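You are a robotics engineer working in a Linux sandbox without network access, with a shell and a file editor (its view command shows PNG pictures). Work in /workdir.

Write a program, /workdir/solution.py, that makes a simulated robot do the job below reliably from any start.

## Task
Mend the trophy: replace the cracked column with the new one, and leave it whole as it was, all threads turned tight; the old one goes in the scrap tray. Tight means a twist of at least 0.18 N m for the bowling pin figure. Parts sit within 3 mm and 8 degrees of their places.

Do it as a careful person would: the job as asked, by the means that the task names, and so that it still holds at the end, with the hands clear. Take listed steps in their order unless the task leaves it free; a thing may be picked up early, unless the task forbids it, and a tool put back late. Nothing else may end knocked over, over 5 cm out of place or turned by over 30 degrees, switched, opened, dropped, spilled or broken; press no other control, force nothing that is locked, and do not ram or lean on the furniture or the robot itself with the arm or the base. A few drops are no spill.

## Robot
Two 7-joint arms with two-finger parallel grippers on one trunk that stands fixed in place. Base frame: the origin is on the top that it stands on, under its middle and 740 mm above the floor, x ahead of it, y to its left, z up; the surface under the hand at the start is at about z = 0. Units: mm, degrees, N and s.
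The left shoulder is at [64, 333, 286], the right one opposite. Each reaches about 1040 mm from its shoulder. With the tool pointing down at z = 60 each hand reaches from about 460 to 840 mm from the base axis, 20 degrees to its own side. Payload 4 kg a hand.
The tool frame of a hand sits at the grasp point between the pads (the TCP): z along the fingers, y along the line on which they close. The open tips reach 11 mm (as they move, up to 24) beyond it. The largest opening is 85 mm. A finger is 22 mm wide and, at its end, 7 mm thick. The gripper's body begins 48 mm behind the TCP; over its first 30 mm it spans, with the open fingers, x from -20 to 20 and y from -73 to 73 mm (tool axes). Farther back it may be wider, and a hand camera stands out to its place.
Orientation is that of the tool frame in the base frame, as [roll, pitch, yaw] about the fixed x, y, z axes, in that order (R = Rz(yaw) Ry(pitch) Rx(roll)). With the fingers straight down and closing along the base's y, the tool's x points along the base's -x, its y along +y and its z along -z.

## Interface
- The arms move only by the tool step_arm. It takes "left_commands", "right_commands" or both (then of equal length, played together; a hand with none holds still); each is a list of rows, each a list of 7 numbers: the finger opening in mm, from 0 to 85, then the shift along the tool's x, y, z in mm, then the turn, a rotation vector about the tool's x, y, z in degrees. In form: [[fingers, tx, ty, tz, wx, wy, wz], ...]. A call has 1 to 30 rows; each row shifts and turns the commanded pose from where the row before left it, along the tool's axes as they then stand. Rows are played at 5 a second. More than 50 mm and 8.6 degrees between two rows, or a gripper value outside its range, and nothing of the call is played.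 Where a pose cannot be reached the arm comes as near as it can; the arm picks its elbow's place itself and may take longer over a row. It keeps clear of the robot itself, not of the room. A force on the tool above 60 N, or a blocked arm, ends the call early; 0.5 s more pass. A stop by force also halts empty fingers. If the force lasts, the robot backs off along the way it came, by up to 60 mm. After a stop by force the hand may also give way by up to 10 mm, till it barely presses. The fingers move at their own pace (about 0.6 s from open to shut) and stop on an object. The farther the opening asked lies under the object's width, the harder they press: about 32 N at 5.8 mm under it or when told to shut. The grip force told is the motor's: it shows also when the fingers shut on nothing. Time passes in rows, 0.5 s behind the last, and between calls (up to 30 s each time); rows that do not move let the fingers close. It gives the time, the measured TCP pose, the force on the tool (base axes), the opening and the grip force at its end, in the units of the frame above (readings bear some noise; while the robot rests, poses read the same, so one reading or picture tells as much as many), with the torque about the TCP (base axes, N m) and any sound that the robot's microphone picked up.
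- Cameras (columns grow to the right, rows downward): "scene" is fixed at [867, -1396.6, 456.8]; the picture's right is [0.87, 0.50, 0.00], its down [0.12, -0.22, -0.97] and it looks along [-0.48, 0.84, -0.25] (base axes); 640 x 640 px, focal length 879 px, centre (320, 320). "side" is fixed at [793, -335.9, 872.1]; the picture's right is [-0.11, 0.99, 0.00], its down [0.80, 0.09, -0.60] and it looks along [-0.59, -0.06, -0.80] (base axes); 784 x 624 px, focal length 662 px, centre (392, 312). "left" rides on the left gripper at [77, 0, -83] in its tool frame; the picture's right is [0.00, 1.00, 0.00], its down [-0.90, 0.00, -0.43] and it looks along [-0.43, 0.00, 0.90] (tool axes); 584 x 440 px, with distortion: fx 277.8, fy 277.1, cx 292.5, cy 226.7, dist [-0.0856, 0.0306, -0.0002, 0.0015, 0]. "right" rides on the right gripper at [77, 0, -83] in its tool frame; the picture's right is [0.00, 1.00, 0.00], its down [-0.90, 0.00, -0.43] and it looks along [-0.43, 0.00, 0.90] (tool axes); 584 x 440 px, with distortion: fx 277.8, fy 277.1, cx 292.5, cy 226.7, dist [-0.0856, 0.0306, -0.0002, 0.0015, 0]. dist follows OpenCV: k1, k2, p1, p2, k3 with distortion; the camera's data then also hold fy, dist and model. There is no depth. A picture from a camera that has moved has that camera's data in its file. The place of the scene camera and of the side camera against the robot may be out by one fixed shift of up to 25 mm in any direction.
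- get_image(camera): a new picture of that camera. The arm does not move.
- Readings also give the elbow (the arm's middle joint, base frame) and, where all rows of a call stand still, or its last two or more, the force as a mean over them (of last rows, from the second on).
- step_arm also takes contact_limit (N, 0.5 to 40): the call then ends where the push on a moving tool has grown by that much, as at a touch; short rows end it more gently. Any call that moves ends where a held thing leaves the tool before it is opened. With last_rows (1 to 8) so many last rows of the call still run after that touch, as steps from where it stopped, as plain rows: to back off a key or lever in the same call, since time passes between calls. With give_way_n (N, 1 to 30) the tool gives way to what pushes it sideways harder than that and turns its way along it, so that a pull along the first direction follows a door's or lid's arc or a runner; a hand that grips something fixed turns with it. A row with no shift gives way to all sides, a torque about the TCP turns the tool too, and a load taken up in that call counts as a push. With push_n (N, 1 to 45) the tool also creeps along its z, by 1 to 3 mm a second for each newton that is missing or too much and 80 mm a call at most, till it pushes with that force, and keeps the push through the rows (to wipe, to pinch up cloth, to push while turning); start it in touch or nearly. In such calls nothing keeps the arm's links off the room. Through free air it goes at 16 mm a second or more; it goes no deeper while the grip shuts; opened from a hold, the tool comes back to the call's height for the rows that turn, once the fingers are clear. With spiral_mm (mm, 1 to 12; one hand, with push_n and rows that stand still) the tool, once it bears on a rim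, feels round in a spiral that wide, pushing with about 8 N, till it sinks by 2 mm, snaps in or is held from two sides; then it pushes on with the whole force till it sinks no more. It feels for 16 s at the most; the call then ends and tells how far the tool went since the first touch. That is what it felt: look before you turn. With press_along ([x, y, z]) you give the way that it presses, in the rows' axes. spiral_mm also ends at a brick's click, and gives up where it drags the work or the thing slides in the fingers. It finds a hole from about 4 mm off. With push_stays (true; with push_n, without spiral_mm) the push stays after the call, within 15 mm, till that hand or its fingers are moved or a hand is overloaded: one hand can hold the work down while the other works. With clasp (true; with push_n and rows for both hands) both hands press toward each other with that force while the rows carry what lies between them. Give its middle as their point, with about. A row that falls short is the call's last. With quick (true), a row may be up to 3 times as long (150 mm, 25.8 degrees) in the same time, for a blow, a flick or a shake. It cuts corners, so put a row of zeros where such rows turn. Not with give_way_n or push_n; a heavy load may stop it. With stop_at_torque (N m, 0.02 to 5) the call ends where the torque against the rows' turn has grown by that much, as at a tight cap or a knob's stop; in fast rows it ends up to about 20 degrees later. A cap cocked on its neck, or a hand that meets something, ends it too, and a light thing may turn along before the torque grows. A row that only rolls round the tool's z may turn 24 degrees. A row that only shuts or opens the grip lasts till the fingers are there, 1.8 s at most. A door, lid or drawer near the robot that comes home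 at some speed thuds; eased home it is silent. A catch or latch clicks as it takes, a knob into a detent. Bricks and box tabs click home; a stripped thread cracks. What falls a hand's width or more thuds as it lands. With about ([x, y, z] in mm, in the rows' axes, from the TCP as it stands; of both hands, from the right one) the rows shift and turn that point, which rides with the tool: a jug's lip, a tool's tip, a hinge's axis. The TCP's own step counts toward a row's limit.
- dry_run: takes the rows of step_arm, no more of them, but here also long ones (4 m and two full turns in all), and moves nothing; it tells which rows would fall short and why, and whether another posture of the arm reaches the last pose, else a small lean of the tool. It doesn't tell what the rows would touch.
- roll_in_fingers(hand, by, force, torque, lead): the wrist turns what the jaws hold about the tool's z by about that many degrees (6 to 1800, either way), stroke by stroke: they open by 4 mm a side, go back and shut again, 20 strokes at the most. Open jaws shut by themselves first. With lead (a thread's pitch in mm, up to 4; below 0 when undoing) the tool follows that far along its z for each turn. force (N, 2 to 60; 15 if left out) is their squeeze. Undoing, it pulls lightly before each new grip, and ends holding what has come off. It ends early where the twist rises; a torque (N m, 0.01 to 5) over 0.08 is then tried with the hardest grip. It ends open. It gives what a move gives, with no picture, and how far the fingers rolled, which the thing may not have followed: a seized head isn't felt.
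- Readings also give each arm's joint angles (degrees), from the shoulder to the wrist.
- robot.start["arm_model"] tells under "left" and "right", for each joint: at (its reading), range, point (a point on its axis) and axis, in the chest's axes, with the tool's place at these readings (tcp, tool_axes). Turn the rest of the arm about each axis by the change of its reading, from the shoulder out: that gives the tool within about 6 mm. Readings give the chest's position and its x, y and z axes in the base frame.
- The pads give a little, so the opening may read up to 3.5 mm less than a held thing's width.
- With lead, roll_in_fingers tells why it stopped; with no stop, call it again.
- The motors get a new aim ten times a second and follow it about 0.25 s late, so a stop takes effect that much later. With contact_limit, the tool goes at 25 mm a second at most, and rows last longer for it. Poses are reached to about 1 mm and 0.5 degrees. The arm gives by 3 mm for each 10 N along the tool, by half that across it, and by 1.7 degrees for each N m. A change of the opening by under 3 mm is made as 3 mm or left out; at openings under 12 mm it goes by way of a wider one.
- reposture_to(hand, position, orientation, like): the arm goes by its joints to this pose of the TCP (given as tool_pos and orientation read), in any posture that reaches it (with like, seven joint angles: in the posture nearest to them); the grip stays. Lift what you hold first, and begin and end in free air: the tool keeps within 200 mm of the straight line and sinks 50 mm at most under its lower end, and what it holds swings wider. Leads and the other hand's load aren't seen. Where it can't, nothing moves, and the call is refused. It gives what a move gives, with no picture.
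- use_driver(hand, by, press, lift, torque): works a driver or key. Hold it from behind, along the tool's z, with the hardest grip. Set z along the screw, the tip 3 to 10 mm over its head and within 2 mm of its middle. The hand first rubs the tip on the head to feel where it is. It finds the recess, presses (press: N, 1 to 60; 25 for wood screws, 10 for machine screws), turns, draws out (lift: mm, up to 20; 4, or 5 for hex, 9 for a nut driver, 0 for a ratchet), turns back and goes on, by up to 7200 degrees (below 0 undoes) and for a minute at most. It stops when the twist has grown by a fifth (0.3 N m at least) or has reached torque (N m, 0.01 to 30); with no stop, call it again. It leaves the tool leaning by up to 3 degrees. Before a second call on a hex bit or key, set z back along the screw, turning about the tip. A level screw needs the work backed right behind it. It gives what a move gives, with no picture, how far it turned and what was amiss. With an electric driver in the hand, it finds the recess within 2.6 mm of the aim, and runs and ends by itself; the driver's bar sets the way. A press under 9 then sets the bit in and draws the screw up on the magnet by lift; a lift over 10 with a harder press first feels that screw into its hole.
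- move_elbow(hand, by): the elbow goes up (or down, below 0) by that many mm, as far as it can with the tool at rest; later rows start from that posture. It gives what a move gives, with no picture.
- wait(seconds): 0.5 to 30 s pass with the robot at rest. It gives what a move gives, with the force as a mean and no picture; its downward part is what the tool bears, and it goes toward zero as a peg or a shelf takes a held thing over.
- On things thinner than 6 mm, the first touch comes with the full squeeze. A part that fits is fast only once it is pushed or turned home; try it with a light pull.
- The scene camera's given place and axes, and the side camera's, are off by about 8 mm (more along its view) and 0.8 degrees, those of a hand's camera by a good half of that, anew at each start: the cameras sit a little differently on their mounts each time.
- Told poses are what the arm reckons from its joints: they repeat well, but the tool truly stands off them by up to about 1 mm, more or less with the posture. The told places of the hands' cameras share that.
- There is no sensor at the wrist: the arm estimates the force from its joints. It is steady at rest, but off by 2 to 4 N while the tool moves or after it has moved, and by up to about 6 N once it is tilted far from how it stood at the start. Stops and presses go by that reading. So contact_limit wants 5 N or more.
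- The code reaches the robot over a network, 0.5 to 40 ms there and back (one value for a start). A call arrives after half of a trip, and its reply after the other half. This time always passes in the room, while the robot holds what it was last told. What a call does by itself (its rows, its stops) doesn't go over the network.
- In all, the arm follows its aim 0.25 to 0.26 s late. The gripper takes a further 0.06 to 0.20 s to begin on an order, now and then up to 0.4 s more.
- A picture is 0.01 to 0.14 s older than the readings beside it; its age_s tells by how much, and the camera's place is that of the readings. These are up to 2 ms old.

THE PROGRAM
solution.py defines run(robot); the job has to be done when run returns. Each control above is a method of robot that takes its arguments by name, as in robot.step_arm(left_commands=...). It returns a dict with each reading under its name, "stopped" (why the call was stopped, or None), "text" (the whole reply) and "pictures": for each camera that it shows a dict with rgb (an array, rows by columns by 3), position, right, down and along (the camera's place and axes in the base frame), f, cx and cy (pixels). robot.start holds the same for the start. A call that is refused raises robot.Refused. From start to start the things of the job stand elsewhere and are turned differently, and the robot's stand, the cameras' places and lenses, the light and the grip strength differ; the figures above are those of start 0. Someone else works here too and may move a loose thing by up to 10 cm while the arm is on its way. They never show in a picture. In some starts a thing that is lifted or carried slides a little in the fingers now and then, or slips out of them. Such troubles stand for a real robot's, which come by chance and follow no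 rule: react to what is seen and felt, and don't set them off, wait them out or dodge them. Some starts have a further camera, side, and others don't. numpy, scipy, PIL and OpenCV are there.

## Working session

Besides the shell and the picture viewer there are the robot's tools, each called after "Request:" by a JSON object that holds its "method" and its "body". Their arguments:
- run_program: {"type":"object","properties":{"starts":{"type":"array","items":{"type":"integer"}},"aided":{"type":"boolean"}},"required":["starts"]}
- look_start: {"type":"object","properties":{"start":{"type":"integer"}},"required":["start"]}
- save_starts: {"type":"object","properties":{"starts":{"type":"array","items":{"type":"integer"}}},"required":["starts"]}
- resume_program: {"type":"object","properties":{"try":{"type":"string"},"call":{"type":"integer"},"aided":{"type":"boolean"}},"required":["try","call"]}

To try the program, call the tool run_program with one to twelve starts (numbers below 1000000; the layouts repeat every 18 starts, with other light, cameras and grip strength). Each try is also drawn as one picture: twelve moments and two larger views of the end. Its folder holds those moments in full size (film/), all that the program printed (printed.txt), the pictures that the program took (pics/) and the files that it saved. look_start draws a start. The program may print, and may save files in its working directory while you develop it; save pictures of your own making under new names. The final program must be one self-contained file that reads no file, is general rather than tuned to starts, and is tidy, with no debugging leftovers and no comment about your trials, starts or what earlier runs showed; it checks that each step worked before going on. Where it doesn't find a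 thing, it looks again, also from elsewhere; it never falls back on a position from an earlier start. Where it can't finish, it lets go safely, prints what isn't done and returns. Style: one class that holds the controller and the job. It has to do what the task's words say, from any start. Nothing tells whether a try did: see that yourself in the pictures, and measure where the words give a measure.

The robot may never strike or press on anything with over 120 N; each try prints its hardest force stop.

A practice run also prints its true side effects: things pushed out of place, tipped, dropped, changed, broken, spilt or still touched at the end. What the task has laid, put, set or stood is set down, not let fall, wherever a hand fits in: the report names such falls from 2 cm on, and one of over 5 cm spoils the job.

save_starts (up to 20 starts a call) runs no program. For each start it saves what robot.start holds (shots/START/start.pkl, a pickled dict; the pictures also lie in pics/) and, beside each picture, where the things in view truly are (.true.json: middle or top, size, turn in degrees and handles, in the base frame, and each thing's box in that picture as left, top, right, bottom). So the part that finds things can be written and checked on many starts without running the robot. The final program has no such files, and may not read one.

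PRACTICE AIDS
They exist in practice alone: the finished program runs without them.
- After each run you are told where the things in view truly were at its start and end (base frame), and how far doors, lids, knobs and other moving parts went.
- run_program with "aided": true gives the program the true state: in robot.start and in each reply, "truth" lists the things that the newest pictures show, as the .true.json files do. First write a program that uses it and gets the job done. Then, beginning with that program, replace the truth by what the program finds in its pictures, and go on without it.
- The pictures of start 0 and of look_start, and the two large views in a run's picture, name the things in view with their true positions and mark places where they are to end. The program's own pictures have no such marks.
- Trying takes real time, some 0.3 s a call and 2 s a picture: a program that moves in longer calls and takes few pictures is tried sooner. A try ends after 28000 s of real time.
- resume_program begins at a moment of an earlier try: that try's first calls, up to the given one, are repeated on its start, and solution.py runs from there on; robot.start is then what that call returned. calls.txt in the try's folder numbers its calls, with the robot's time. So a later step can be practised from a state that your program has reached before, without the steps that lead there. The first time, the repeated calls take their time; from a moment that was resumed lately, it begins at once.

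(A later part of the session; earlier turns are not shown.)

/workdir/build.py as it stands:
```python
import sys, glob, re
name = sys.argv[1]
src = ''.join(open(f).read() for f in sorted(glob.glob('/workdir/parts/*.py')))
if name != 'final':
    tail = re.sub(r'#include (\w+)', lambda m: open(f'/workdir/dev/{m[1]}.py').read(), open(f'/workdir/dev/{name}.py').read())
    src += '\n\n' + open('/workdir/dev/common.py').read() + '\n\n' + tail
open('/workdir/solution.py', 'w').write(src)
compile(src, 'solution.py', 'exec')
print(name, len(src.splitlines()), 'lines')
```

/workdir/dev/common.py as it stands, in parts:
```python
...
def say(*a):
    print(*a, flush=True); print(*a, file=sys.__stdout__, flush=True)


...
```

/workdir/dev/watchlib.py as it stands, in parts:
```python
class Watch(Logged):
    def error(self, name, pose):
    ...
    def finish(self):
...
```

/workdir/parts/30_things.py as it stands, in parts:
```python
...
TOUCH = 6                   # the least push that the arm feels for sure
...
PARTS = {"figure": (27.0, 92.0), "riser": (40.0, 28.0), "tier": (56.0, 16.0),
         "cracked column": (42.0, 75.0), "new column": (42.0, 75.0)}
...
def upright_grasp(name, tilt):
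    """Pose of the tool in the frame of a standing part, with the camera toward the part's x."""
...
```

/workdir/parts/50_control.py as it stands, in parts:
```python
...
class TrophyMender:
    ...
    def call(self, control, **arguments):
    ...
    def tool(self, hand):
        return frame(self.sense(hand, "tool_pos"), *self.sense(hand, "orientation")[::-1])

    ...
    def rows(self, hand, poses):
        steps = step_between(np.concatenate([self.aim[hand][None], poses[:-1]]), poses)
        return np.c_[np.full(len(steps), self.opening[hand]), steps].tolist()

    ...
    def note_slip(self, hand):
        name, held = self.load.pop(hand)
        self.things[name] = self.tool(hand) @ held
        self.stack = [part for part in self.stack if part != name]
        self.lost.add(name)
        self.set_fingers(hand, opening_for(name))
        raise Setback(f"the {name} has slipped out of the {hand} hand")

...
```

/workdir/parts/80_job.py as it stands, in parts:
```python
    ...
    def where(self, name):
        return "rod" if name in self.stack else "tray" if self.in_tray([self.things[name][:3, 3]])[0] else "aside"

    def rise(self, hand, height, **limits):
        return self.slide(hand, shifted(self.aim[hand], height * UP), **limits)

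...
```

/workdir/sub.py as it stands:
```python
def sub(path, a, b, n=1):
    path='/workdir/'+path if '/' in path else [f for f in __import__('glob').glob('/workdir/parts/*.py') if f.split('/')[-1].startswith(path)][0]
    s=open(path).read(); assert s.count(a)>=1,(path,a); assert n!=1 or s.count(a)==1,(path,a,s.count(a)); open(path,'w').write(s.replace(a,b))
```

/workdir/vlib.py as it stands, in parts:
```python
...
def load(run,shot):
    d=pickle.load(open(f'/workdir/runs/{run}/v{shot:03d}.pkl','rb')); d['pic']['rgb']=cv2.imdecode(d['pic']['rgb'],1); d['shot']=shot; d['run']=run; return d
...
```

View /workdir/runs/018_start46/film.png

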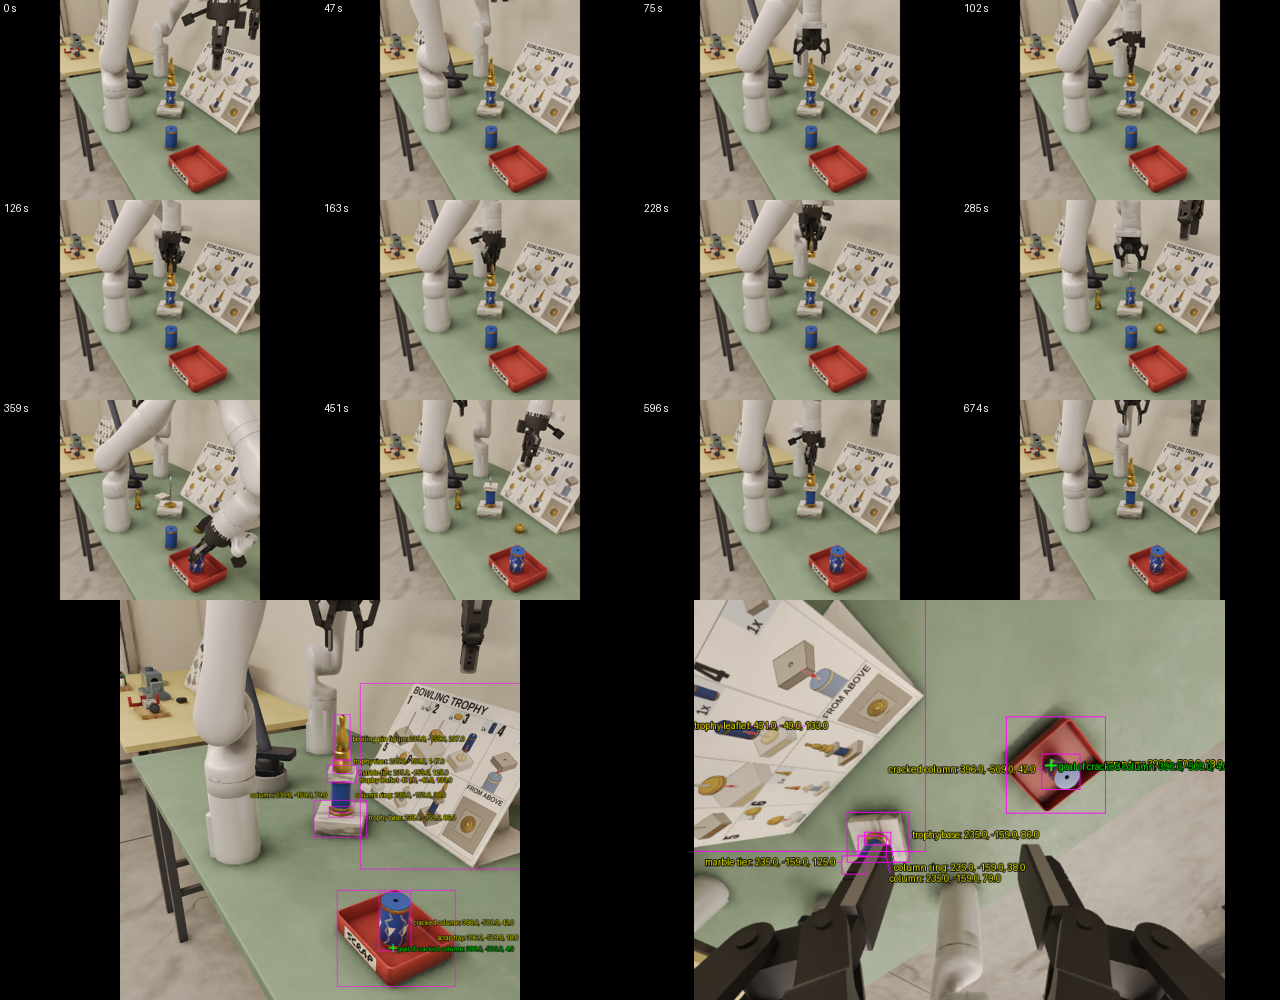

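```bash
cd /workdir; grep -B4 -A4 "#268 " runs/018_start48/log.txt | cut -c1-200; grep -ho "'[a-z ]*\(sound\|heard\)[^}]*" runs/018*/log.txt | sort | uniq -c; python3 - <<'EOF'
from sub import sub
sub('80','''    def lift(self, hand, name, grasp):
        """Lift the gripped part clear; where it holds fast, go back and return False."""''','''    def lift(self, hand, name, grasp, pull=TOUCH + 4):
        """Lift the gripped part clear; where it withstands the pull, go back and return False."""''')
sub('80','pace=1.6, contact_limit=TOUCH) or self.rise(hand, height - 8, contact_limit=TOUCH + 2):','pace=1.6, contact_limit=pull) or self.rise(hand, height - 8, contact_limit=pull + 2):')
sub('80','self.lift(hand, "figure", upright_grasp("figure", 0)):','self.lift(hand, "figure", upright_grasp("figure", 0), TOUCH):')
EOF
cat > dev/drop.py <<'EOF'
#include watchlib
class Drop(Watch):
    def setup(self):
        rng = np.random.default_rng(int(abs(self.robot.start['pictures']['scene']['position'][0] * 10)))
        names = rng.choice(['figure', 'riser', 'tier', 'cracked column', 'new column'], 2, replace=False, p=[.3, .25, .1, .15, .2])
        self.drops = {(str(n), 0 if 'column' in n else int(rng.integers(2))): int(rng.integers(7, 20)) for n in names}
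        self.lifts, self.rows_left = {}, None
        return self

    def lift(self, hand, name, *a):
        count = self.lifts[name] = self.lifts.get(name, -1) + 1
        self.rows_left = self.drops.pop((name, count), None)
        return super().lift(hand, name, *a)

    def play(self, hand, rows, **limits):
        if hand in self.load and self.rows_left is not None and 'push_n' not in limits:
            if self.rows_left < len(rows):
                left, self.rows_left = self.rows_left, None
                if left: super().play(hand, rows[:left], **limits)
                name, held = self.load[hand]
                say('DROP', name, 'from', (self.tool(hand) @ held)[:3, 3].round())
                self.call('step_arm', **{f'{hand}_commands': [[PARTS[name][0] + 6, 0, 0, 0, 0, 0, 0]] * 5})
                self.note_slip(hand)
            self.rows_left -= len(rows)
        return super().play(hand, rows, **limits)

    def find_lost(self, name):
        try: super().find_lost(name)
        finally:
            t = self.raw.get(name); say('  true', t and t['centre'], t and t['tilt'], 'found' if name not in self.lost else 'LOST', self.where(name), self.error(name, self.things[name]))

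def run(robot):
    Drop(robot).setup().finish()
EOF
python3 build.py drop
```

```text
   tier err [ 0.4 -0.4 -0. ] yaw 0.6 tilt 0.0/0
  #265 step_a r n1  t459/730 [ 226.2 -362.1  308.5] st [-21.8   0.4] F [-0.4 -0.1 -1.3] Mz -0.11 gap 26.0 37.9 elb 7 
  #266 step_a r n4 contact_limit=8 t462/735 [ 226.8 -362.1  228.1] st [-21.9   0.4] F [-0.3  2.2  0.1] Mz 0.19 gap 26.0 38.5 elb 7 
  #267 step_a r n8 contact_limit=6 t465/740 [ 226.9 -362.2  221.9] st [-21.9   0.4] F [-0.2  0.4 -0.4] Mz 0.13 gap 26.0 37.8 elb 7 {'stopped': "stopped in row 8 (right hand): the force on the tool cha
  #268 step_a r n2 push_n=8 spiral_mm=3 press_along=[-0.006856832963775614, -0.013255597764950689, 0.9998886302831913] t482/799 [ 225.6 -361.1  218.2] st [-21.    0.9] F [ 1.6 -7.1  6.4] Mz 0.02 gap 2
  #269 step_a r n1  t484/804 [ 225.9 -361.9  217.8] st [-20.5   0.9] F [-0.4  0.  -0.8] Mz -0.05 gap 45.3 0.1 elb 6 
  #270 step_a r n4  t486/805 [ 223.5 -359.3  305.1] st [-22.3   0.6] F [0.4 1.4 0.3] Mz 0.02 gap 45.3 0.0 elb 5 
  #271 get_im r n0  v059
   SEE base 1.05 err [ 0.1 -0.   0. ] yaw -0.1 tilt 0.0/0
drop 1539 lines
```

Request:
{"method": "run_program", "body": {"starts": [49,50,51,52,53,54,55,56,57,58], "aided": true}}

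```text
start 49: the program ran to its end; ended at 1397 s after 740 calls; force stops 0; side effects: none; picture: runs/019_start49/film.png
truly, at the start (base frame, mm): trophy base middle [205.0, 183.0, 86.0], turned -99.0 degrees; column ring middle [205.0, 183.0, 38.0], turned -99.0 degrees; column middle [-4.0, 135.0, 38.0], turned -157.0 degrees; marble tier middle [205.0, 183.0, 125.0], turned -99.0 degrees; trophy riser middle [205.0, 183.0, 147.0], turned -99.0 degrees; bowling pin figure middle [205.0, 183.0, 207.0], turned -99.0 degrees; cracked column middle [205.0, 183.0, 79.0], turned -99.0 degrees; trophy leaflet middle [449.0, 217.0, 133.0], turned -109.0 degrees; scrap tray middle [159.0, -44.0, 18.0], turned -59.0 degrees
truly, at the end (base frame, mm): trophy base middle [206.0, 181.0, 86.0], turned -97.0 degrees; column ring middle [206.0, 181.0, 38.0], turned -97.0 degrees; column middle [207.0, 181.0, 79.0], turned 96.0 degrees; marble tier middle [206.0, 180.0, 125.0], turned -98.0 degrees; trophy riser middle [206.0, 181.0, 147.0], turned -97.0 degrees; bowling pin figure middle [285.0, 579.0, 12.0], turned -76.0 degrees; cracked column middle [161.0, -43.0, 42.0], turned -60.0 degrees; scrap tray top [159.0, -44.0, 4.0], turned -59.0 degrees; scrap tray middle [159.0, -44.0, 18.0], turned -59.0 degrees; trophy leaflet middle [449.0, 217.0, 133.0], turned -109.0 degrees
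yaw -0.0 tilt 90.0/90
DROP figure from [303. 274. 184.]
  true [285.0, 579.0, 12.0] 98 found rod err [ -78.8 -397.9  201. ] yaw -0.0 tilt 0.0/98
Trying again: the new column has been moved.
Trying again: the new column has been moved.
Trying again: the new column has slipped out of the left hand.
Trying again: the figure has slipped out of the left hand.
Trying again: the figure is not squarely between the fingers.
Trying again: the figure is not squarely between the fingers.
Trying again: the figure is not squarely between the fingers.
Trying again: the figure is not squarely between the fingers.
Trying again: the figure is not squarely between the fingers.
Trying again: the figure is not squarely between the fingers.
Trying again: the figure is not squarely between the fingers.
Trying again: the figure is not squarely between the fingers.
Trying again: the figure is not squarely between the fingers.
Trying again: the figure is not squarely between the fingers.
Trying again: the figure is not squarely between the fingers.
Trying again: the figure is not squarely between the fingers.
Trying again: the figure is not squarely between the fingers.
Trying again: the figure is not squarely between the fingers.
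Trying again: the figure is not squarely between the fingers.
Trying again: the figure is not squarely between the fingers.
Trying again: the figure is not squarely between the fingers.
Trying again: the figure is not squarely between the fingers.
Trying again: the figure is not squarely between the fingers.
Trying again: the figure is not squarely between the fingers.
Trying again: the figure is not squarely between the fingers.
Trying again: the figure is not squarely between the fingers.
Trying again: the figure is not squarely between the fingers.
Trying again: the figure is not squarely between the fingers.
Trying again: the figure is not squarely between the fingers.
Trying again: the figure is not squarely between the fingers.
Trying again: the figure is not squarely between the fingers.
Trying again: the figure is not squarely between the fingers.
Trying again: the figure is not squarely between the fingers.
Trying again: the figure is not squarely between the fingers.
Trying again: the figure is not squarely between the fingers.
Trying again: the figure is not squarely between the fingers.
Trying again: the figure is not squarely between the fingers.
Trying again: the figure is not squarely between the fingers.
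Not done: the figure is not tight.

start 50: the program ran to its end; ended at 359 s after 184 calls; force stops 0; side effects: none; picture: runs/019_start50/film.png
truly, at the start (base frame, mm): trophy base middle [265.0, -462.0, 86.0], turned -69.0 degrees; column ring middle [265.0, -462.0, 38.0], turned -69.0 degrees; column middle [380.0, -361.0, 38.0], turned 60.0 degrees; marble tier middle [265.0, -462.0, 125.0], turned -69.0 degrees; trophy riser middle [265.0, -462.0, 147.0], turned -69.0 degrees; bowling pin figure middle [265.0, -462.0, 207.0], turned -69.0 degrees; cracked column middle [265.0, -462.0, 79.0], turned -69.0 degrees; scrap tray top [467.0, -580.0, 4.0], turned -45.0 degrees; trophy leaflet middle [453.0, -172.0, 133.0], turned -59.0 degrees
truly, at the end (base frame, mm): trophy base middle [265.0, -461.0, 86.0], turned -69.0 degrees; column ring middle [265.0, -461.0, 38.0], turned -69.0 degrees; column middle [380.0, -361.0, 38.0], turned 60.0 degrees; marble tier middle [200.0, -201.0, 8.0], turned 26.0 degrees; trophy riser middle [300.0, -281.0, 14.0], turned -29.0 degrees; bowling pin figure middle [599.0, -458.0, 46.0], turned -48.0 degrees; cracked column middle [264.0, -462.0, 80.0], turned -72.0 degrees; scrap tray top [467.0, -580.0, 4.0], turned -45.0 degrees
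  true [200.0, -201.0, 8.0] 0 found aside err [-1.5  0.6  0. ] yaw -0.1 tilt 0.0/0
DROP cracked column from [ 265. -461.  115.]
  true [264.0, -462.0, 80.0] 0 found aside err [115.7 100.9 -42.5] yaw 0.0 tilt 0.0/0
Trying again: the tier has slipped out of the right hand.
Trying again: the cracked column has slipped out of the right hand.
Giving up: no hand can hold the cracked column (aside).
Not done: the new column is not on the trophy; the tier is not on the trophy; the riser is not on the trophy; the figure is not on the trophy; the cra

start 51: the program ran to its end; ended at 705 s after 400 calls; force stops 0; side effects: none; picture: runs/019_start51/film.png
truly, at the start (base frame, mm): trophy base middle [288.0, -286.0, 86.0], turned -83.0 degrees; column ring middle [288.0, -286.0, 38.0], turned -83.0 degrees; column middle [347.0, -554.0, 38.0], turned -150.0 degrees; marble tier middle [288.0, -286.0, 125.0], turned -83.0 degrees; trophy riser middle [288.0, -286.0, 147.0], turned -83.0 degrees; bowling pin figure middle [288.0, -286.0, 207.0], turned -83.0 degrees; cracked column middle [288.0, -286.0, 79.0], turned -83.0 degrees; scrap tray top [439.0, -406.0, 4.0], turned -39.0 degrees; trophy leaflet middle [455.0, -88.0, 133.0], turned -60.0 degrees; scrap tray middle [439.0, -406.0, 18.0], turned -39.0 degrees
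truly, at the end (base frame, mm): trophy base middle [288.0, -286.0, 86.0], turned -83.0 degrees; column ring middle [288.0, -285.0, 38.0], turned -83.0 degrees; column middle [289.0, -286.0, 79.0], turned -139.0 degrees; marble tier middle [288.0, -285.0, 125.0], turned -83.0 degrees; trophy riser middle [288.0, -285.0, 147.0], turned -72.0 degrees; bowling pin figure middle [288.0, -286.0, 207.0], turned -113.0 degrees; cracked column middle [440.0, -406.0, 42.0], turned -98.0 degrees; scrap tray top [439.0, -406.0, 4.0], turned -39.0 degrees; trophy leaflet middle [455.0, -88.0, 133.0], turned -60.0 degrees; scrap tray middle [439.0, -406.0, 18.0], turned -39.0 degrees
DROP riser from [ 287. -254.  201.]
  true [241.0, 138.0, 14.0] 0 found aside err [-1.3  0.1  0. ] yaw 0.0 tilt 0.0/0
DROP tier from [ 245. -125.   77.]
  true [240.0, -131.0, 8.0] 0 found aside err [-0.5 -0.2  0. ] yaw -0.1 tilt 0.0/0
Trying again: the riser has slipped out of the right hand.
Trying again: the tier has slipped out of the right hand.

start 52: the program ran to its end; ended at 1230 s after 630 calls; force stops 0; side effects: none; picture: runs/019_start52/film.png
truly, at the start (base frame, mm): trophy base middle [204.0, 207.0, 86.0], turned -151.0 degrees; column ring middle [204.0, 207.0, 38.0], turned -151.0 degrees; column middle [61.0, 119.0, 38.0], turned -150.0 degrees; marble tier middle [204.0, 207.0, 125.0], turned -151.0 degrees; trophy riser middle [204.0, 207.0, 147.0], turned -151.0 degrees; bowling pin figure middle [204.0, 207.0, 207.0], turned -151.0 degrees; cracked column middle [204.0, 207.0, 79.0], turned -151.0 degrees; scrap tray top [70.0, -140.0, 4.0], turned -90.0 degrees; trophy leaflet middle [454.0, 209.0, 133.0], turned -79.0 degrees; scrap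 tray middle [70.0, -140.0, 18.0], turned -90.0 degrees
truly, at the end (base frame, mm): trophy base middle [205.0, 206.0, 86.0], turned -150.0 degrees; column ring middle [205.0, 206.0, 38.0], turned -150.0 degrees; column middle [61.0, 119.0, 38.0], turned -150.0 degrees; marble tier middle [205.0, 206.0, 125.0], turned -150.0 degrees; trophy riser middle [205.0, 206.0, 147.0], turned -150.0 degrees; bowling pin figure middle [339.0, -124.0, 12.0], turned 99.0 degrees; cracked column middle [205.0, 206.0, 79.0], turned -150.0 degrees; scrap tray top [70.0, -140.0, 4.0], turned -90.0 degrees; trophy leaflet middle [454.0, 209.0, 133.0], turned -79.0 degrees
arely between the fingers.
Trying again: the figure is not squarely between the fingers.
Trying again: the figure is not squarely between the fingers.
Trying again: the figure is not squarely between the fingers.
Trying again: the figure is not squarely between the fingers.
Trying again: the figure is not squarely between the fingers.
Trying again: the figure is not squarely between the fingers.
Trying again: the figure is not squarely between the fingers.
Trying again: the figure is not squarely between the fingers.
Trying again: the figure is not squarely between the fingers.
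Trying again: the figure is not squarely between the fingers.
Trying again: the figure is not squarely between the fingers.
Trying again: the figure is not squarely between the fingers.
Trying again: the figure is not squarely between the fingers.
Trying again: the figure is not squarely between the fingers.
Trying again: the figure is not squarely between the fingers.
Trying again: the figure is not squarely between the fingers.
Trying again: the figure is not squarely between the fingers.
Trying again: the figure is not squarely between the fingers.
Trying again: the figure is not squarely between the fingers.
Trying again: the figure is not squarely between the fingers.
Trying again: the figure is not squarely between the fingers.
Trying again: the figure is not squarely between the fingers.
Trying again: the figure is not squarely between the fingers.
Trying again: the figure is not squarely between the fingers.
Trying again: the figure is not squarely between the fingers.
Trying again: the figure is not squarely between the fingers.
Trying again: the figure is not squarely between the fingers.
Trying again: the figure is not squarely between the fingers.
Trying again: the figure is not squarely between the fingers.
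Trying again: the figure is not squarely between the fingers.
Trying again: the figure is not squarely between the fingers.
Trying again: the figure is not squarely between the fingers.
Trying again: the figure is not squarely between the fingers.
Trying again: the figure is not squarely between the fingers.
Trying again: the figure is not squarely between the fingers.
Trying again: the figure is not squarely between the fingers.
Trying again: the figure is not squarely between the fingers.
Trying again: the figure is not squarely between the fingers.
Not done: the new column is not on the trophy; the cracked column is not in the scrap tray; the figure is not tight.

start 53: the program ran to its end; ended at 417 s after 235 calls; force stops 0; side effects: none; picture: runs/019_start53/film.png
truly, at the start (base frame, mm): trophy base middle [151.0, 142.0, 86.0], turned -65.0 degrees; column ring middle [151.0, 142.0, 38.0], turned -65.0 degrees; column middle [239.0, 3.0, 38.0], turned -124.0 degrees; marble tier middle [151.0, 142.0, 125.0], turned -65.0 degrees; trophy riser middle [151.0, 142.0, 147.0], turned -65.0 degrees; bowling pin figure middle [151.0, 142.0, 207.0], turned -65.0 degrees; cracked column middle [151.0, 142.0, 79.0], turned -65.0 degrees; scrap tray top [169.0, -138.0, 4.0], turned -69.0 degrees; trophy leaflet middle [467.0, 252.0, 133.0], turned -85.0 degrees; scrap tray middle [169.0, -138.0, 18.0], turned -69.0 degrees
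truly, at the end (base frame, mm): 
DROP cracked column from [155. 127. 199.]
  true [172.0, 39.0, 38.0] 180 found aside unseen
DROP new column from [197.  66. 190.]
  true [239.0, 3.0, 38.0] 0 found aside unseen
Trying again: the cracked column has slipped out of the left hand.
Trying again: the new column has slipped out of the left hand.
Giving up: no hand can hold the new column (aside).
Not done: the new column is not on the trophy; the tier is not on the trophy; the riser is not on the trophy; the figure is not on the trophy; the fig

start 54: the program ran to its end; ended at 504 s after 274 calls; force stops 0; side effects: none; picture: runs/019_start54/film.png
truly, at the start (base frame, mm): trophy base middle [203.0, -285.0, 86.0], turned -81.0 degrees; column ring middle [203.0, -285.0, 38.0], turned -81.0 degrees; column middle [398.0, -311.0, 38.0], turned -107.0 degrees; marble tier middle [203.0, -285.0, 125.0], turned -81.0 degrees; trophy riser middle [203.0, -285.0, 147.0], turned -81.0 degrees; bowling pin figure middle [203.0, -285.0, 207.0], turned -81.0 degrees; cracked column middle [203.0, -285.0, 79.0], turned -81.0 degrees; scrap tray top [467.0, -580.0, 4.0], turned -45.0 degrees; trophy leaflet middle [434.0, -50.0, 133.0], turned -35.0 degrees; scrap tray middle [467.0, -580.0, 18.0], turned -45.0 degrees
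truly, at the end (base frame, mm): trophy base middle [203.0, -285.0, 86.0], turned -81.0 degrees; column ring middle [203.0, -285.0, 38.0], turned -81.0 degrees; column middle [203.0, -285.0, 80.0], turned -102.0 degrees; marble tier middle [135.0, -202.0, 8.0], turned 177.0 degrees; trophy riser middle [181.0, -120.0, 14.0], turned -120.0 degrees; bowling pin figure middle [360.0, -440.0, 46.0], turned -141.0 degrees; cracked column middle [468.0, -580.0, 42.0], turned -1.0 degrees; scrap tray top [467.0, -580.0, 4.0], turned -45.0 degrees; trophy leaflet middle [434.0, -50.0, 133.0], turned -35.0 degrees
DROP tier from [ 175. -250.  204.]
  true [135.0, -202.0, 8.0] 180 found aside err [-0.1 -0.  -0. ] yaw -0.0 tilt 0.0/180
DROP cracked column from [ 325. -326.  202.]
  true [279.0, -426.0, 21.0] 90 found aside err [ 1.1 -0.4 -0. ] yaw 0.0 tilt 90.0/90
Trying again: the tier has slipped out of the left hand.
Trying again: the cracked column has slipped out of the right hand.
Giving up: no hand can hold the tier (aside).
Not done: the tier is not on the trophy; the riser is not on the trophy; the figure is not on the trophy; the figure is not tight.

start 55: the program ran to its end; ended at 486 s after 264 calls; force stops 0; side effects: none; picture: runs/019_start55/film.png
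truly, at the start (base frame, mm): trophy base middle [199.0, -241.0, 86.0], turned -59.0 degrees; column ring middle [199.0, -241.0, 38.0], turned -59.0 degrees; column middle [293.0, -404.0, 38.0], turned 107.0 degrees; marble tier middle [199.0, -241.0, 125.0], turned -59.0 degrees; trophy riser middle [199.0, -241.0, 147.0], turned -59.0 degrees; bowling pin figure middle [199.0, -241.0, 207.0], turned -59.0 degrees; cracked column middle [199.0, -241.0, 79.0], turned -59.0 degrees; scrap tray top [396.0, -509.0, 4.0], turned -45.0 degrees; scrap tray middle [396.0, -509.0, 18.0], turned -45.0 degrees; trophy leaflet middle [430.0, -141.0, 133.0], turned -37.0 degrees
truly, at the end (base frame, mm): trophy base middle [206.0, -234.0, 86.0], turned -14.0 degrees; column ring middle [205.0, -234.0, 38.0], turned -15.0 degrees; column middle [139.0, -402.0, 21.0], turned 95.0 degrees; marble tier middle [329.0, -295.0, 8.0], turned 17.0 degrees; trophy riser middle [-20.0, -160.0, 14.0], turned -30.0 degrees; bowling pin figure middle [101.0, -123.0, 46.0], turned -33.0 degrees; cracked column middle [398.0, -509.0, 42.0], turned -75.0 degrees; scrap tray top [396.0, -509.0, 4.0], turned -45.0 degrees
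DROP figure from [ 200. -240.  254.]
  true [199.0, -240.0, 213.0] 0 found rod err [ 0.8  0.1 -0. ] yaw 0.0 tilt 0.0/0
  true [329.0, -295.0, 8.0] 0 found aside err [-4.3 -3.7  0. ] yaw -4.9 tilt 0.0/0
DROP new column from [ 203. -395.   65.]
  true [139.0, -402.0, 21.0] 90 found aside err [1.2 0.4 0. ] yaw -0.0 tilt 90.0/90
Trying again: the figure has slipped out of the right hand.
Trying again: the riser has been moved.
Trying again: the tier has slipped out of the left hand.
Trying again: the new column has been moved.
Trying again: the new column has slipped out of the right hand.
Giving up: no hand can hold the new column (aside).
Not done: the new column is not on the trophy; the tier is not on the trophy; the riser is not on the trophy; the figure is not on the trophy; the fig

start 56: the program ran to its end; ended at 343 s after 179 calls; force stops 0; side effects: bt cracked was dropped, not set down; picture: runs/019_start56/film.png
truly, at the start (base frame, mm): trophy base middle [269.0, -378.0, 86.0], turned -69.0 degrees; column ring middle [269.0, -378.0, 38.0], turned -69.0 degrees; column middle [192.0, -273.0, 38.0], turned 84.0 degrees; marble tier middle [269.0, -378.0, 125.0], turned -69.0 degrees; trophy riser middle [269.0, -378.0, 147.0], turned -69.0 degrees; bowling pin figure middle [269.0, -378.0, 207.0], turned -69.0 degrees; cracked column middle [269.0, -378.0, 79.0], turned -69.0 degrees; scrap tray top [415.0, -508.0, 4.0], turned -44.0 degrees; trophy leaflet middle [357.0, -131.0, 133.0], turned -53.0 degrees; scrap tray middle [415.0, -508.0, 18.0], turned -44.0 degrees
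truly, at the end (base frame, mm): trophy base middle [269.0, -377.0, 86.0], turned -69.0 degrees; column ring middle [269.0, -377.0, 38.0], turned -69.0 degrees; column middle [192.0, -273.0, 38.0], turned 84.0 degrees; marble tier middle [641.0, -321.0, 8.0], turned -90.0 degrees; trophy riser middle [119.0, -160.0, 14.0], turned 1.0 degrees; bowling pin figure middle [540.0, -400.0, 46.0], turned -71.0 degrees; cracked column middle [309.0, -452.0, 38.0], turned 43.0 degrees; scrap tray top [417.0, -510.0, 4.0], turned -44.0 degrees; trophy leaflet middle [357.0, -131.0, 133.0], turned -53.0 degrees; scrap tray middle [417.0, -510.0, 18.0], turned -44.0 degrees
DROP cracked column from [ 300. -395.  201.]
  true [309.0, -452.0, 38.0] 0 found aside err [-117.8  179.4   -0.5] yaw -0.0 tilt 0.0/0
Trying again: the cracked column has slipped out of the right hand.
Giving up: no hand can hold the cracked column (aside).
Not done: the new column is not on the trophy; the tier is not on the trophy; the riser is not on the trophy; the figure is not on the trophy; the cra

start 57: the program ran to its end; ended at 818 s after 450 calls; force stops 0; side effects: none; picture: runs/019_start57/film.png
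truly, at the start (base frame, mm): trophy base middle [163.0, -233.0, 86.0], turned -70.0 degrees; column ring middle [163.0, -233.0, 38.0], turned -70.0 degrees; column middle [254.0, -390.0, 38.0], turned -173.0 degrees; marble tier middle [163.0, -233.0, 125.0], turned -70.0 degrees; trophy riser middle [163.0, -233.0, 147.0], turned -70.0 degrees; bowling pin figure middle [163.0, -233.0, 207.0], turned -70.0 degrees; cracked column middle [163.0, -233.0, 79.0], turned -70.0 degrees; scrap tray top [396.0, -509.0, 4.0], turned -45.0 degrees; trophy leaflet middle [345.0, -13.0, 133.0], turned -28.0 degrees; scrap tray middle [396.0, -509.0, 18.0], turned -45.0 degrees
truly, at the end (base frame, mm): trophy base middle [165.0, -232.0, 86.0], turned -71.0 degrees; column ring middle [166.0, -233.0, 38.0], turned -71.0 degrees; column middle [165.0, -232.0, 79.0], turned -129.0 degrees; marble tier middle [165.0, -233.0, 125.0], turned -71.0 degrees; trophy riser middle [165.0, -233.0, 147.0], turned -150.0 degrees; bowling pin figure middle [165.0, -232.0, 207.0], turned -158.0 degrees; cracked column middle [398.0, -510.0, 42.0], turned -146.0 degrees; scrap tray top [396.0, -509.0, 4.0], turned -45.0 degrees; trophy leaflet middle [345.0, -13.0, 133.0], turned -28.0 degrees
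  true [82.0, -173.0, 14.0] 0 found aside err [ 0.5 -0.1  0. ] yaw -0.0 tilt 0.0/0
DROP cracked column from [ 164. -233.   72.]
  true [164.0, -234.0, 80.0] 0 found rod err [-0.5  0.7 -0.5] yaw -0.0 tilt 0.0/0
DROP new column from [ 254. -382.   77.]
  true [209.0, -448.0, 21.0] 90 found aside err [ 1.9  1.  -0. ] yaw -0.0 tilt 90.0/90
Trying again: the riser has slipped out of the left hand.
Trying again: the cracked column has slipped out of the right hand.
Trying again: the new column has slipped out of the right hand.

start 58: the program ran to its end; ended at 1236 s after 640 calls; force stops 0; side effects: bt pin on the floor; picture: runs/019_start58/film.png
truly, at the start (base frame, mm): trophy base middle [198.0, -332.0, 86.0], turned 102.0 degrees; column ring middle [198.0, -332.0, 38.0], turned 102.0 degrees; column middle [28.0, -108.0, 38.0], turned 168.0 degrees; marble tier middle [198.0, -332.0, 125.0], turned 102.0 degrees; trophy riser middle [198.0, -332.0, 147.0], turned 102.0 degrees; bowling pin figure middle [198.0, -332.0, 207.0], turned 102.0 degrees; cracked column middle [198.0, -332.0, 79.0], turned 102.0 degrees; scrap tray top [130.0, 90.0, 4.0], turned 90.0 degrees
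truly, at the end (base frame, mm): trophy base middle [199.0, -333.0, 86.0], turned 102.0 degrees; column ring middle [199.0, -333.0, 38.0], turned 102.0 degrees; column middle [28.0, -108.0, 38.0], turned 168.0 degrees; marble tier middle [199.0, -333.0, 125.0], turned 102.0 degrees; trophy riser middle [199.0, -333.0, 147.0], turned 102.0 degrees; bowling pin figure middle [513.0, -481.0, -728.0], turned -5.0 degrees; cracked column middle [199.0, -333.0, 79.0], turned 102.0 degrees; scrap tray top [130.0, 90.0, 4.0], turned 90.0 degrees
arely between the fingers.
Trying again: the figure is not squarely between the fingers.
Trying again: the figure is not squarely between the fingers.
Trying again: the figure is not squarely between the fingers.
Trying again: the figure is not squarely between the fingers.
Trying again: the figure is not squarely between the fingers.
Trying again: the figure is not squarely between the fingers.
Trying again: the figure is not squarely between the fingers.
Trying again: the figure is not squarely between the fingers.
Trying again: the figure is not squarely between the fingers.
Trying again: the figure is not squarely between the fingers.
Trying again: the figure is not squarely between the fingers.
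Trying again: the figure is not squarely between the fingers.
Trying again: the figure is not squarely between the fingers.
Trying again: the figure is not squarely between the fingers.
Trying again: the figure is not squarely between the fingers.
Trying again: the figure is not squarely between the fingers.
Trying again: the figure is not squarely between the fingers.
Trying again: the figure is not squarely between the fingers.
Trying again: the figure is not squarely between the fingers.
Trying again: the figure is not squarely between the fingers.
Trying again: the figure is not squarely between the fingers.
Trying again: the figure is not squarely between the fingers.
Trying again: the figure is not squarely between the fingers.
Trying again: the figure is not squarely between the fingers.
Trying again: the figure is not squarely between the fingers.
Trying again: the figure is not squarely between the fingers.
Trying again: the figure is not squarely between the fingers.
Trying again: the figure is not squarely between the fingers.
Trying again: the figure is not squarely between the fingers.
Trying again: the figure is not squarely between the fingers.
Trying again: the figure is not squarely between the fingers.
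Trying again: the figure is not squarely between the fingers.
Trying again: the figure is not squarely between the fingers.
Trying again: the figure is not squarely between the fingers.
Trying again: the figure is not squarely between the fingers.
Trying again: the figure is not squarely between the fingers.
Trying again: the figure is not squarely between the fingers.
Trying again: the figure is not squarely between the fingers.
Not done: the new column is not on the trophy; the cracked column is not in the scrap tray; the figure is not tight.
```

```bash
cd /workdir; for s in 49 50 51 52 53 54 55 56 57 58; do echo "== $s"; grep -n "^DROP\|^  true\|^Trying\|^Giving" runs/019_start$s/log.txt | grep -v squarely | cut -c1-110; done | grep -v "slipped" ; grep -c "left the tool" runs/019*/log.txt; for s in 49 52 58; do grep -A12 "^DROP figure" runs/019_start$s/log.txt | grep "get_im\|SEE" | cut -c1-100; done; grep "SEE base" runs/019_start55/log.txt | wc -l
```

```text
== 49
236:Trying again: the new column has been moved.
243:Trying again: the new column has been moved.
263:DROP new column from [140. 154. 188.]
275:  true [72.0, 161.0, 21.0] 90 found aside err [ 0.  -0.6  0. ] yaw -0.0 tilt 90.0/90
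402:DROP figure from [303. 274. 184.]
414:  true [285.0, 579.0, 12.0] 98 found rod err [ -78.8 -397.9  201. ] yaw -0.0 tilt 0.0/98
== 50
190:  true [200.0, -201.0, 8.0] 0 found aside err [-1.5  0.6  0. ] yaw -0.1 tilt 0.0/0
203:DROP cracked column from [ 265. -461.  115.]
216:  true [264.0, -462.0, 80.0] 0 found aside err [115.7 100.9 -42.5] yaw 0.0 tilt 0.0/0
217:Giving up: no hand can hold the cracked column (aside).
== 51
155:DROP riser from [ 287. -254.  201.]
176:  true [241.0, 138.0, 14.0] 0 found aside err [-1.3  0.1  0. ] yaw 0.0 tilt 0.0/0
267:DROP tier from [ 245. -125.   77.]
279:  true [240.0, -131.0, 8.0] 0 found aside err [-0.5 -0.2  0. ] yaw -0.1 tilt 0.0/0
== 52
130:DROP figure from [207. 202. 249.]
141:  true [339.0, -124.0, 12.0] 98 found rod err [-134.1  329.9  201. ] yaw 0.0 tilt 0.0/98
== 53
205:DROP cracked column from [155. 127. 199.]
218:  true [172.0, 39.0, 38.0] 180 found aside unseen
259:DROP new column from [197.  66. 190.]
271:  true [239.0, 3.0, 38.0] 0 found aside unseen
272:Giving up: no hand can hold the new column (aside).
== 54
198:DROP tier from [ 175. -250.  204.]
210:  true [135.0, -202.0, 8.0] 180 found aside err [-0.1 -0.  -0. ] yaw -0.0 tilt 0.0/180
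227:DROP cracked column from [ 325. -326.  202.]
239:  true [279.0, -426.0, 21.0] 90 found aside err [ 1.1 -0.4 -0. ] yaw 0.0 tilt 90.0/90
317:Giving up: no hand can hold the tier (aside).
== 55
129:DROP figure from [ 200. -240.  254.]
141:  true [199.0, -240.0, 213.0] 0 found rod err [ 0.8  0.1 -0. ] yaw 0.0 tilt 0.0/0
199:Trying again: the riser has been moved.
249:  true [329.0, -295.0, 8.0] 0 found aside err [-4.3 -3.7  0. ] yaw -4.9 tilt 0.0/0
280:Trying again: the new column has been moved.
295:DROP new column from [ 203. -395.   65.]
308:  true [139.0, -402.0, 21.0] 90 found aside err [1.2 0.4 0. ] yaw -0.0 tilt 90.0/90
309:Giving up: no hand can hold the new column (aside).
== 56
199:DROP cracked column from [ 300. -395.  201.]
211:  true [309.0, -452.0, 38.0] 0 found aside err [-117.8  179.4   -0.5] yaw -0.0 tilt 0.0/0
212:Giving up: no hand can hold the cracked column (aside).
== 57
189:  true [82.0, -173.0, 14.0] 0 found aside err [ 0.5 -0.1  0. ] yaw -0.0 tilt 0.0/0
228:DROP cracked column from [ 164. -233.   72.]
250:  true [164.0, -234.0, 80.0] 0 found rod err [-0.5  0.7 -0.5] yaw -0.0 tilt 0.0/0
289:DROP new column from [ 254. -382.   77.]
302:  true [209.0, -448.0, 21.0] 90 found aside err [ 1.9  1.  -0. ] yaw -0.0 tilt 90.0/90
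== 58
133:DROP figure from [ 202. -338.  249.]
146:  true [513.0, -481.0, -728.0] 98 found rod err [-314.2  147.7  941. ] yaw 0.0 tilt 0.0/98
runs/019_start49/log.txt:0
runs/019_start50/log.txt:1
runs/019_start51/log.txt:0
runs/019_start52/log.txt:0
runs/019_start53/log.txt:0
runs/019_start54/log.txt:0
runs/019_start55/log.txt:1
runs/019_start56/log.txt:0
runs/019_start57/log.txt:1
runs/019_start58/log.txt:0
  #350 get_im l n0  v074
  #353 get_im l n0  v075
  #356 get_im l n0  v076
   SEE figure 0.69 err [ -63.  -384.2  201. ] yaw -0.0 tilt 0.0/98
  #114 get_im l n0  v025
  #117 get_im l n0  v026
  #120 get_im l n0  v027
   SEE figure 0.74 err [-132.7  328.8  201. ] yaw 0.0 tilt 0.0/98
  #118 get_im r n0  v025
  #121 get_im r n0  v026
  #125 get_im r n0  v027
   SEE figure 0.78 err [-312.7  147.3  941. ] yaw 0.0 tilt 0.0/98
35
```

```bash
cd /workdir && ls && wc -l parts/*.py
```

```text
__pycache__
body.py
build.py
dev
lib.py
mont.py
mounts.pkl
off.py
parts
pics
rep.py
runs
shots
solution.py
start0
sub.py
summ.py
t1.py
t10.py
t11.py
t12.py
t13.py
t14.py
t15.py
t16.py
t2.py
t3.py
t4.py
t5.py
t6.py
t7.py
t8.py
t9.py
t_col.py
t_fk.py
t_plan.py
t_probe.py
t_top.py
t_tw.py
v
vlib.py
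vs.py
  119 parts/10_head.py
   63 parts/20_body.py
   75 parts/30_things.py
  243 parts/40_vision.py
  300 parts/50_control.py
  203 parts/60_perception.py
  109 parts/70_plan.py
  275 parts/80_job.py
    4 parts/90_run.py
 1391 total
```

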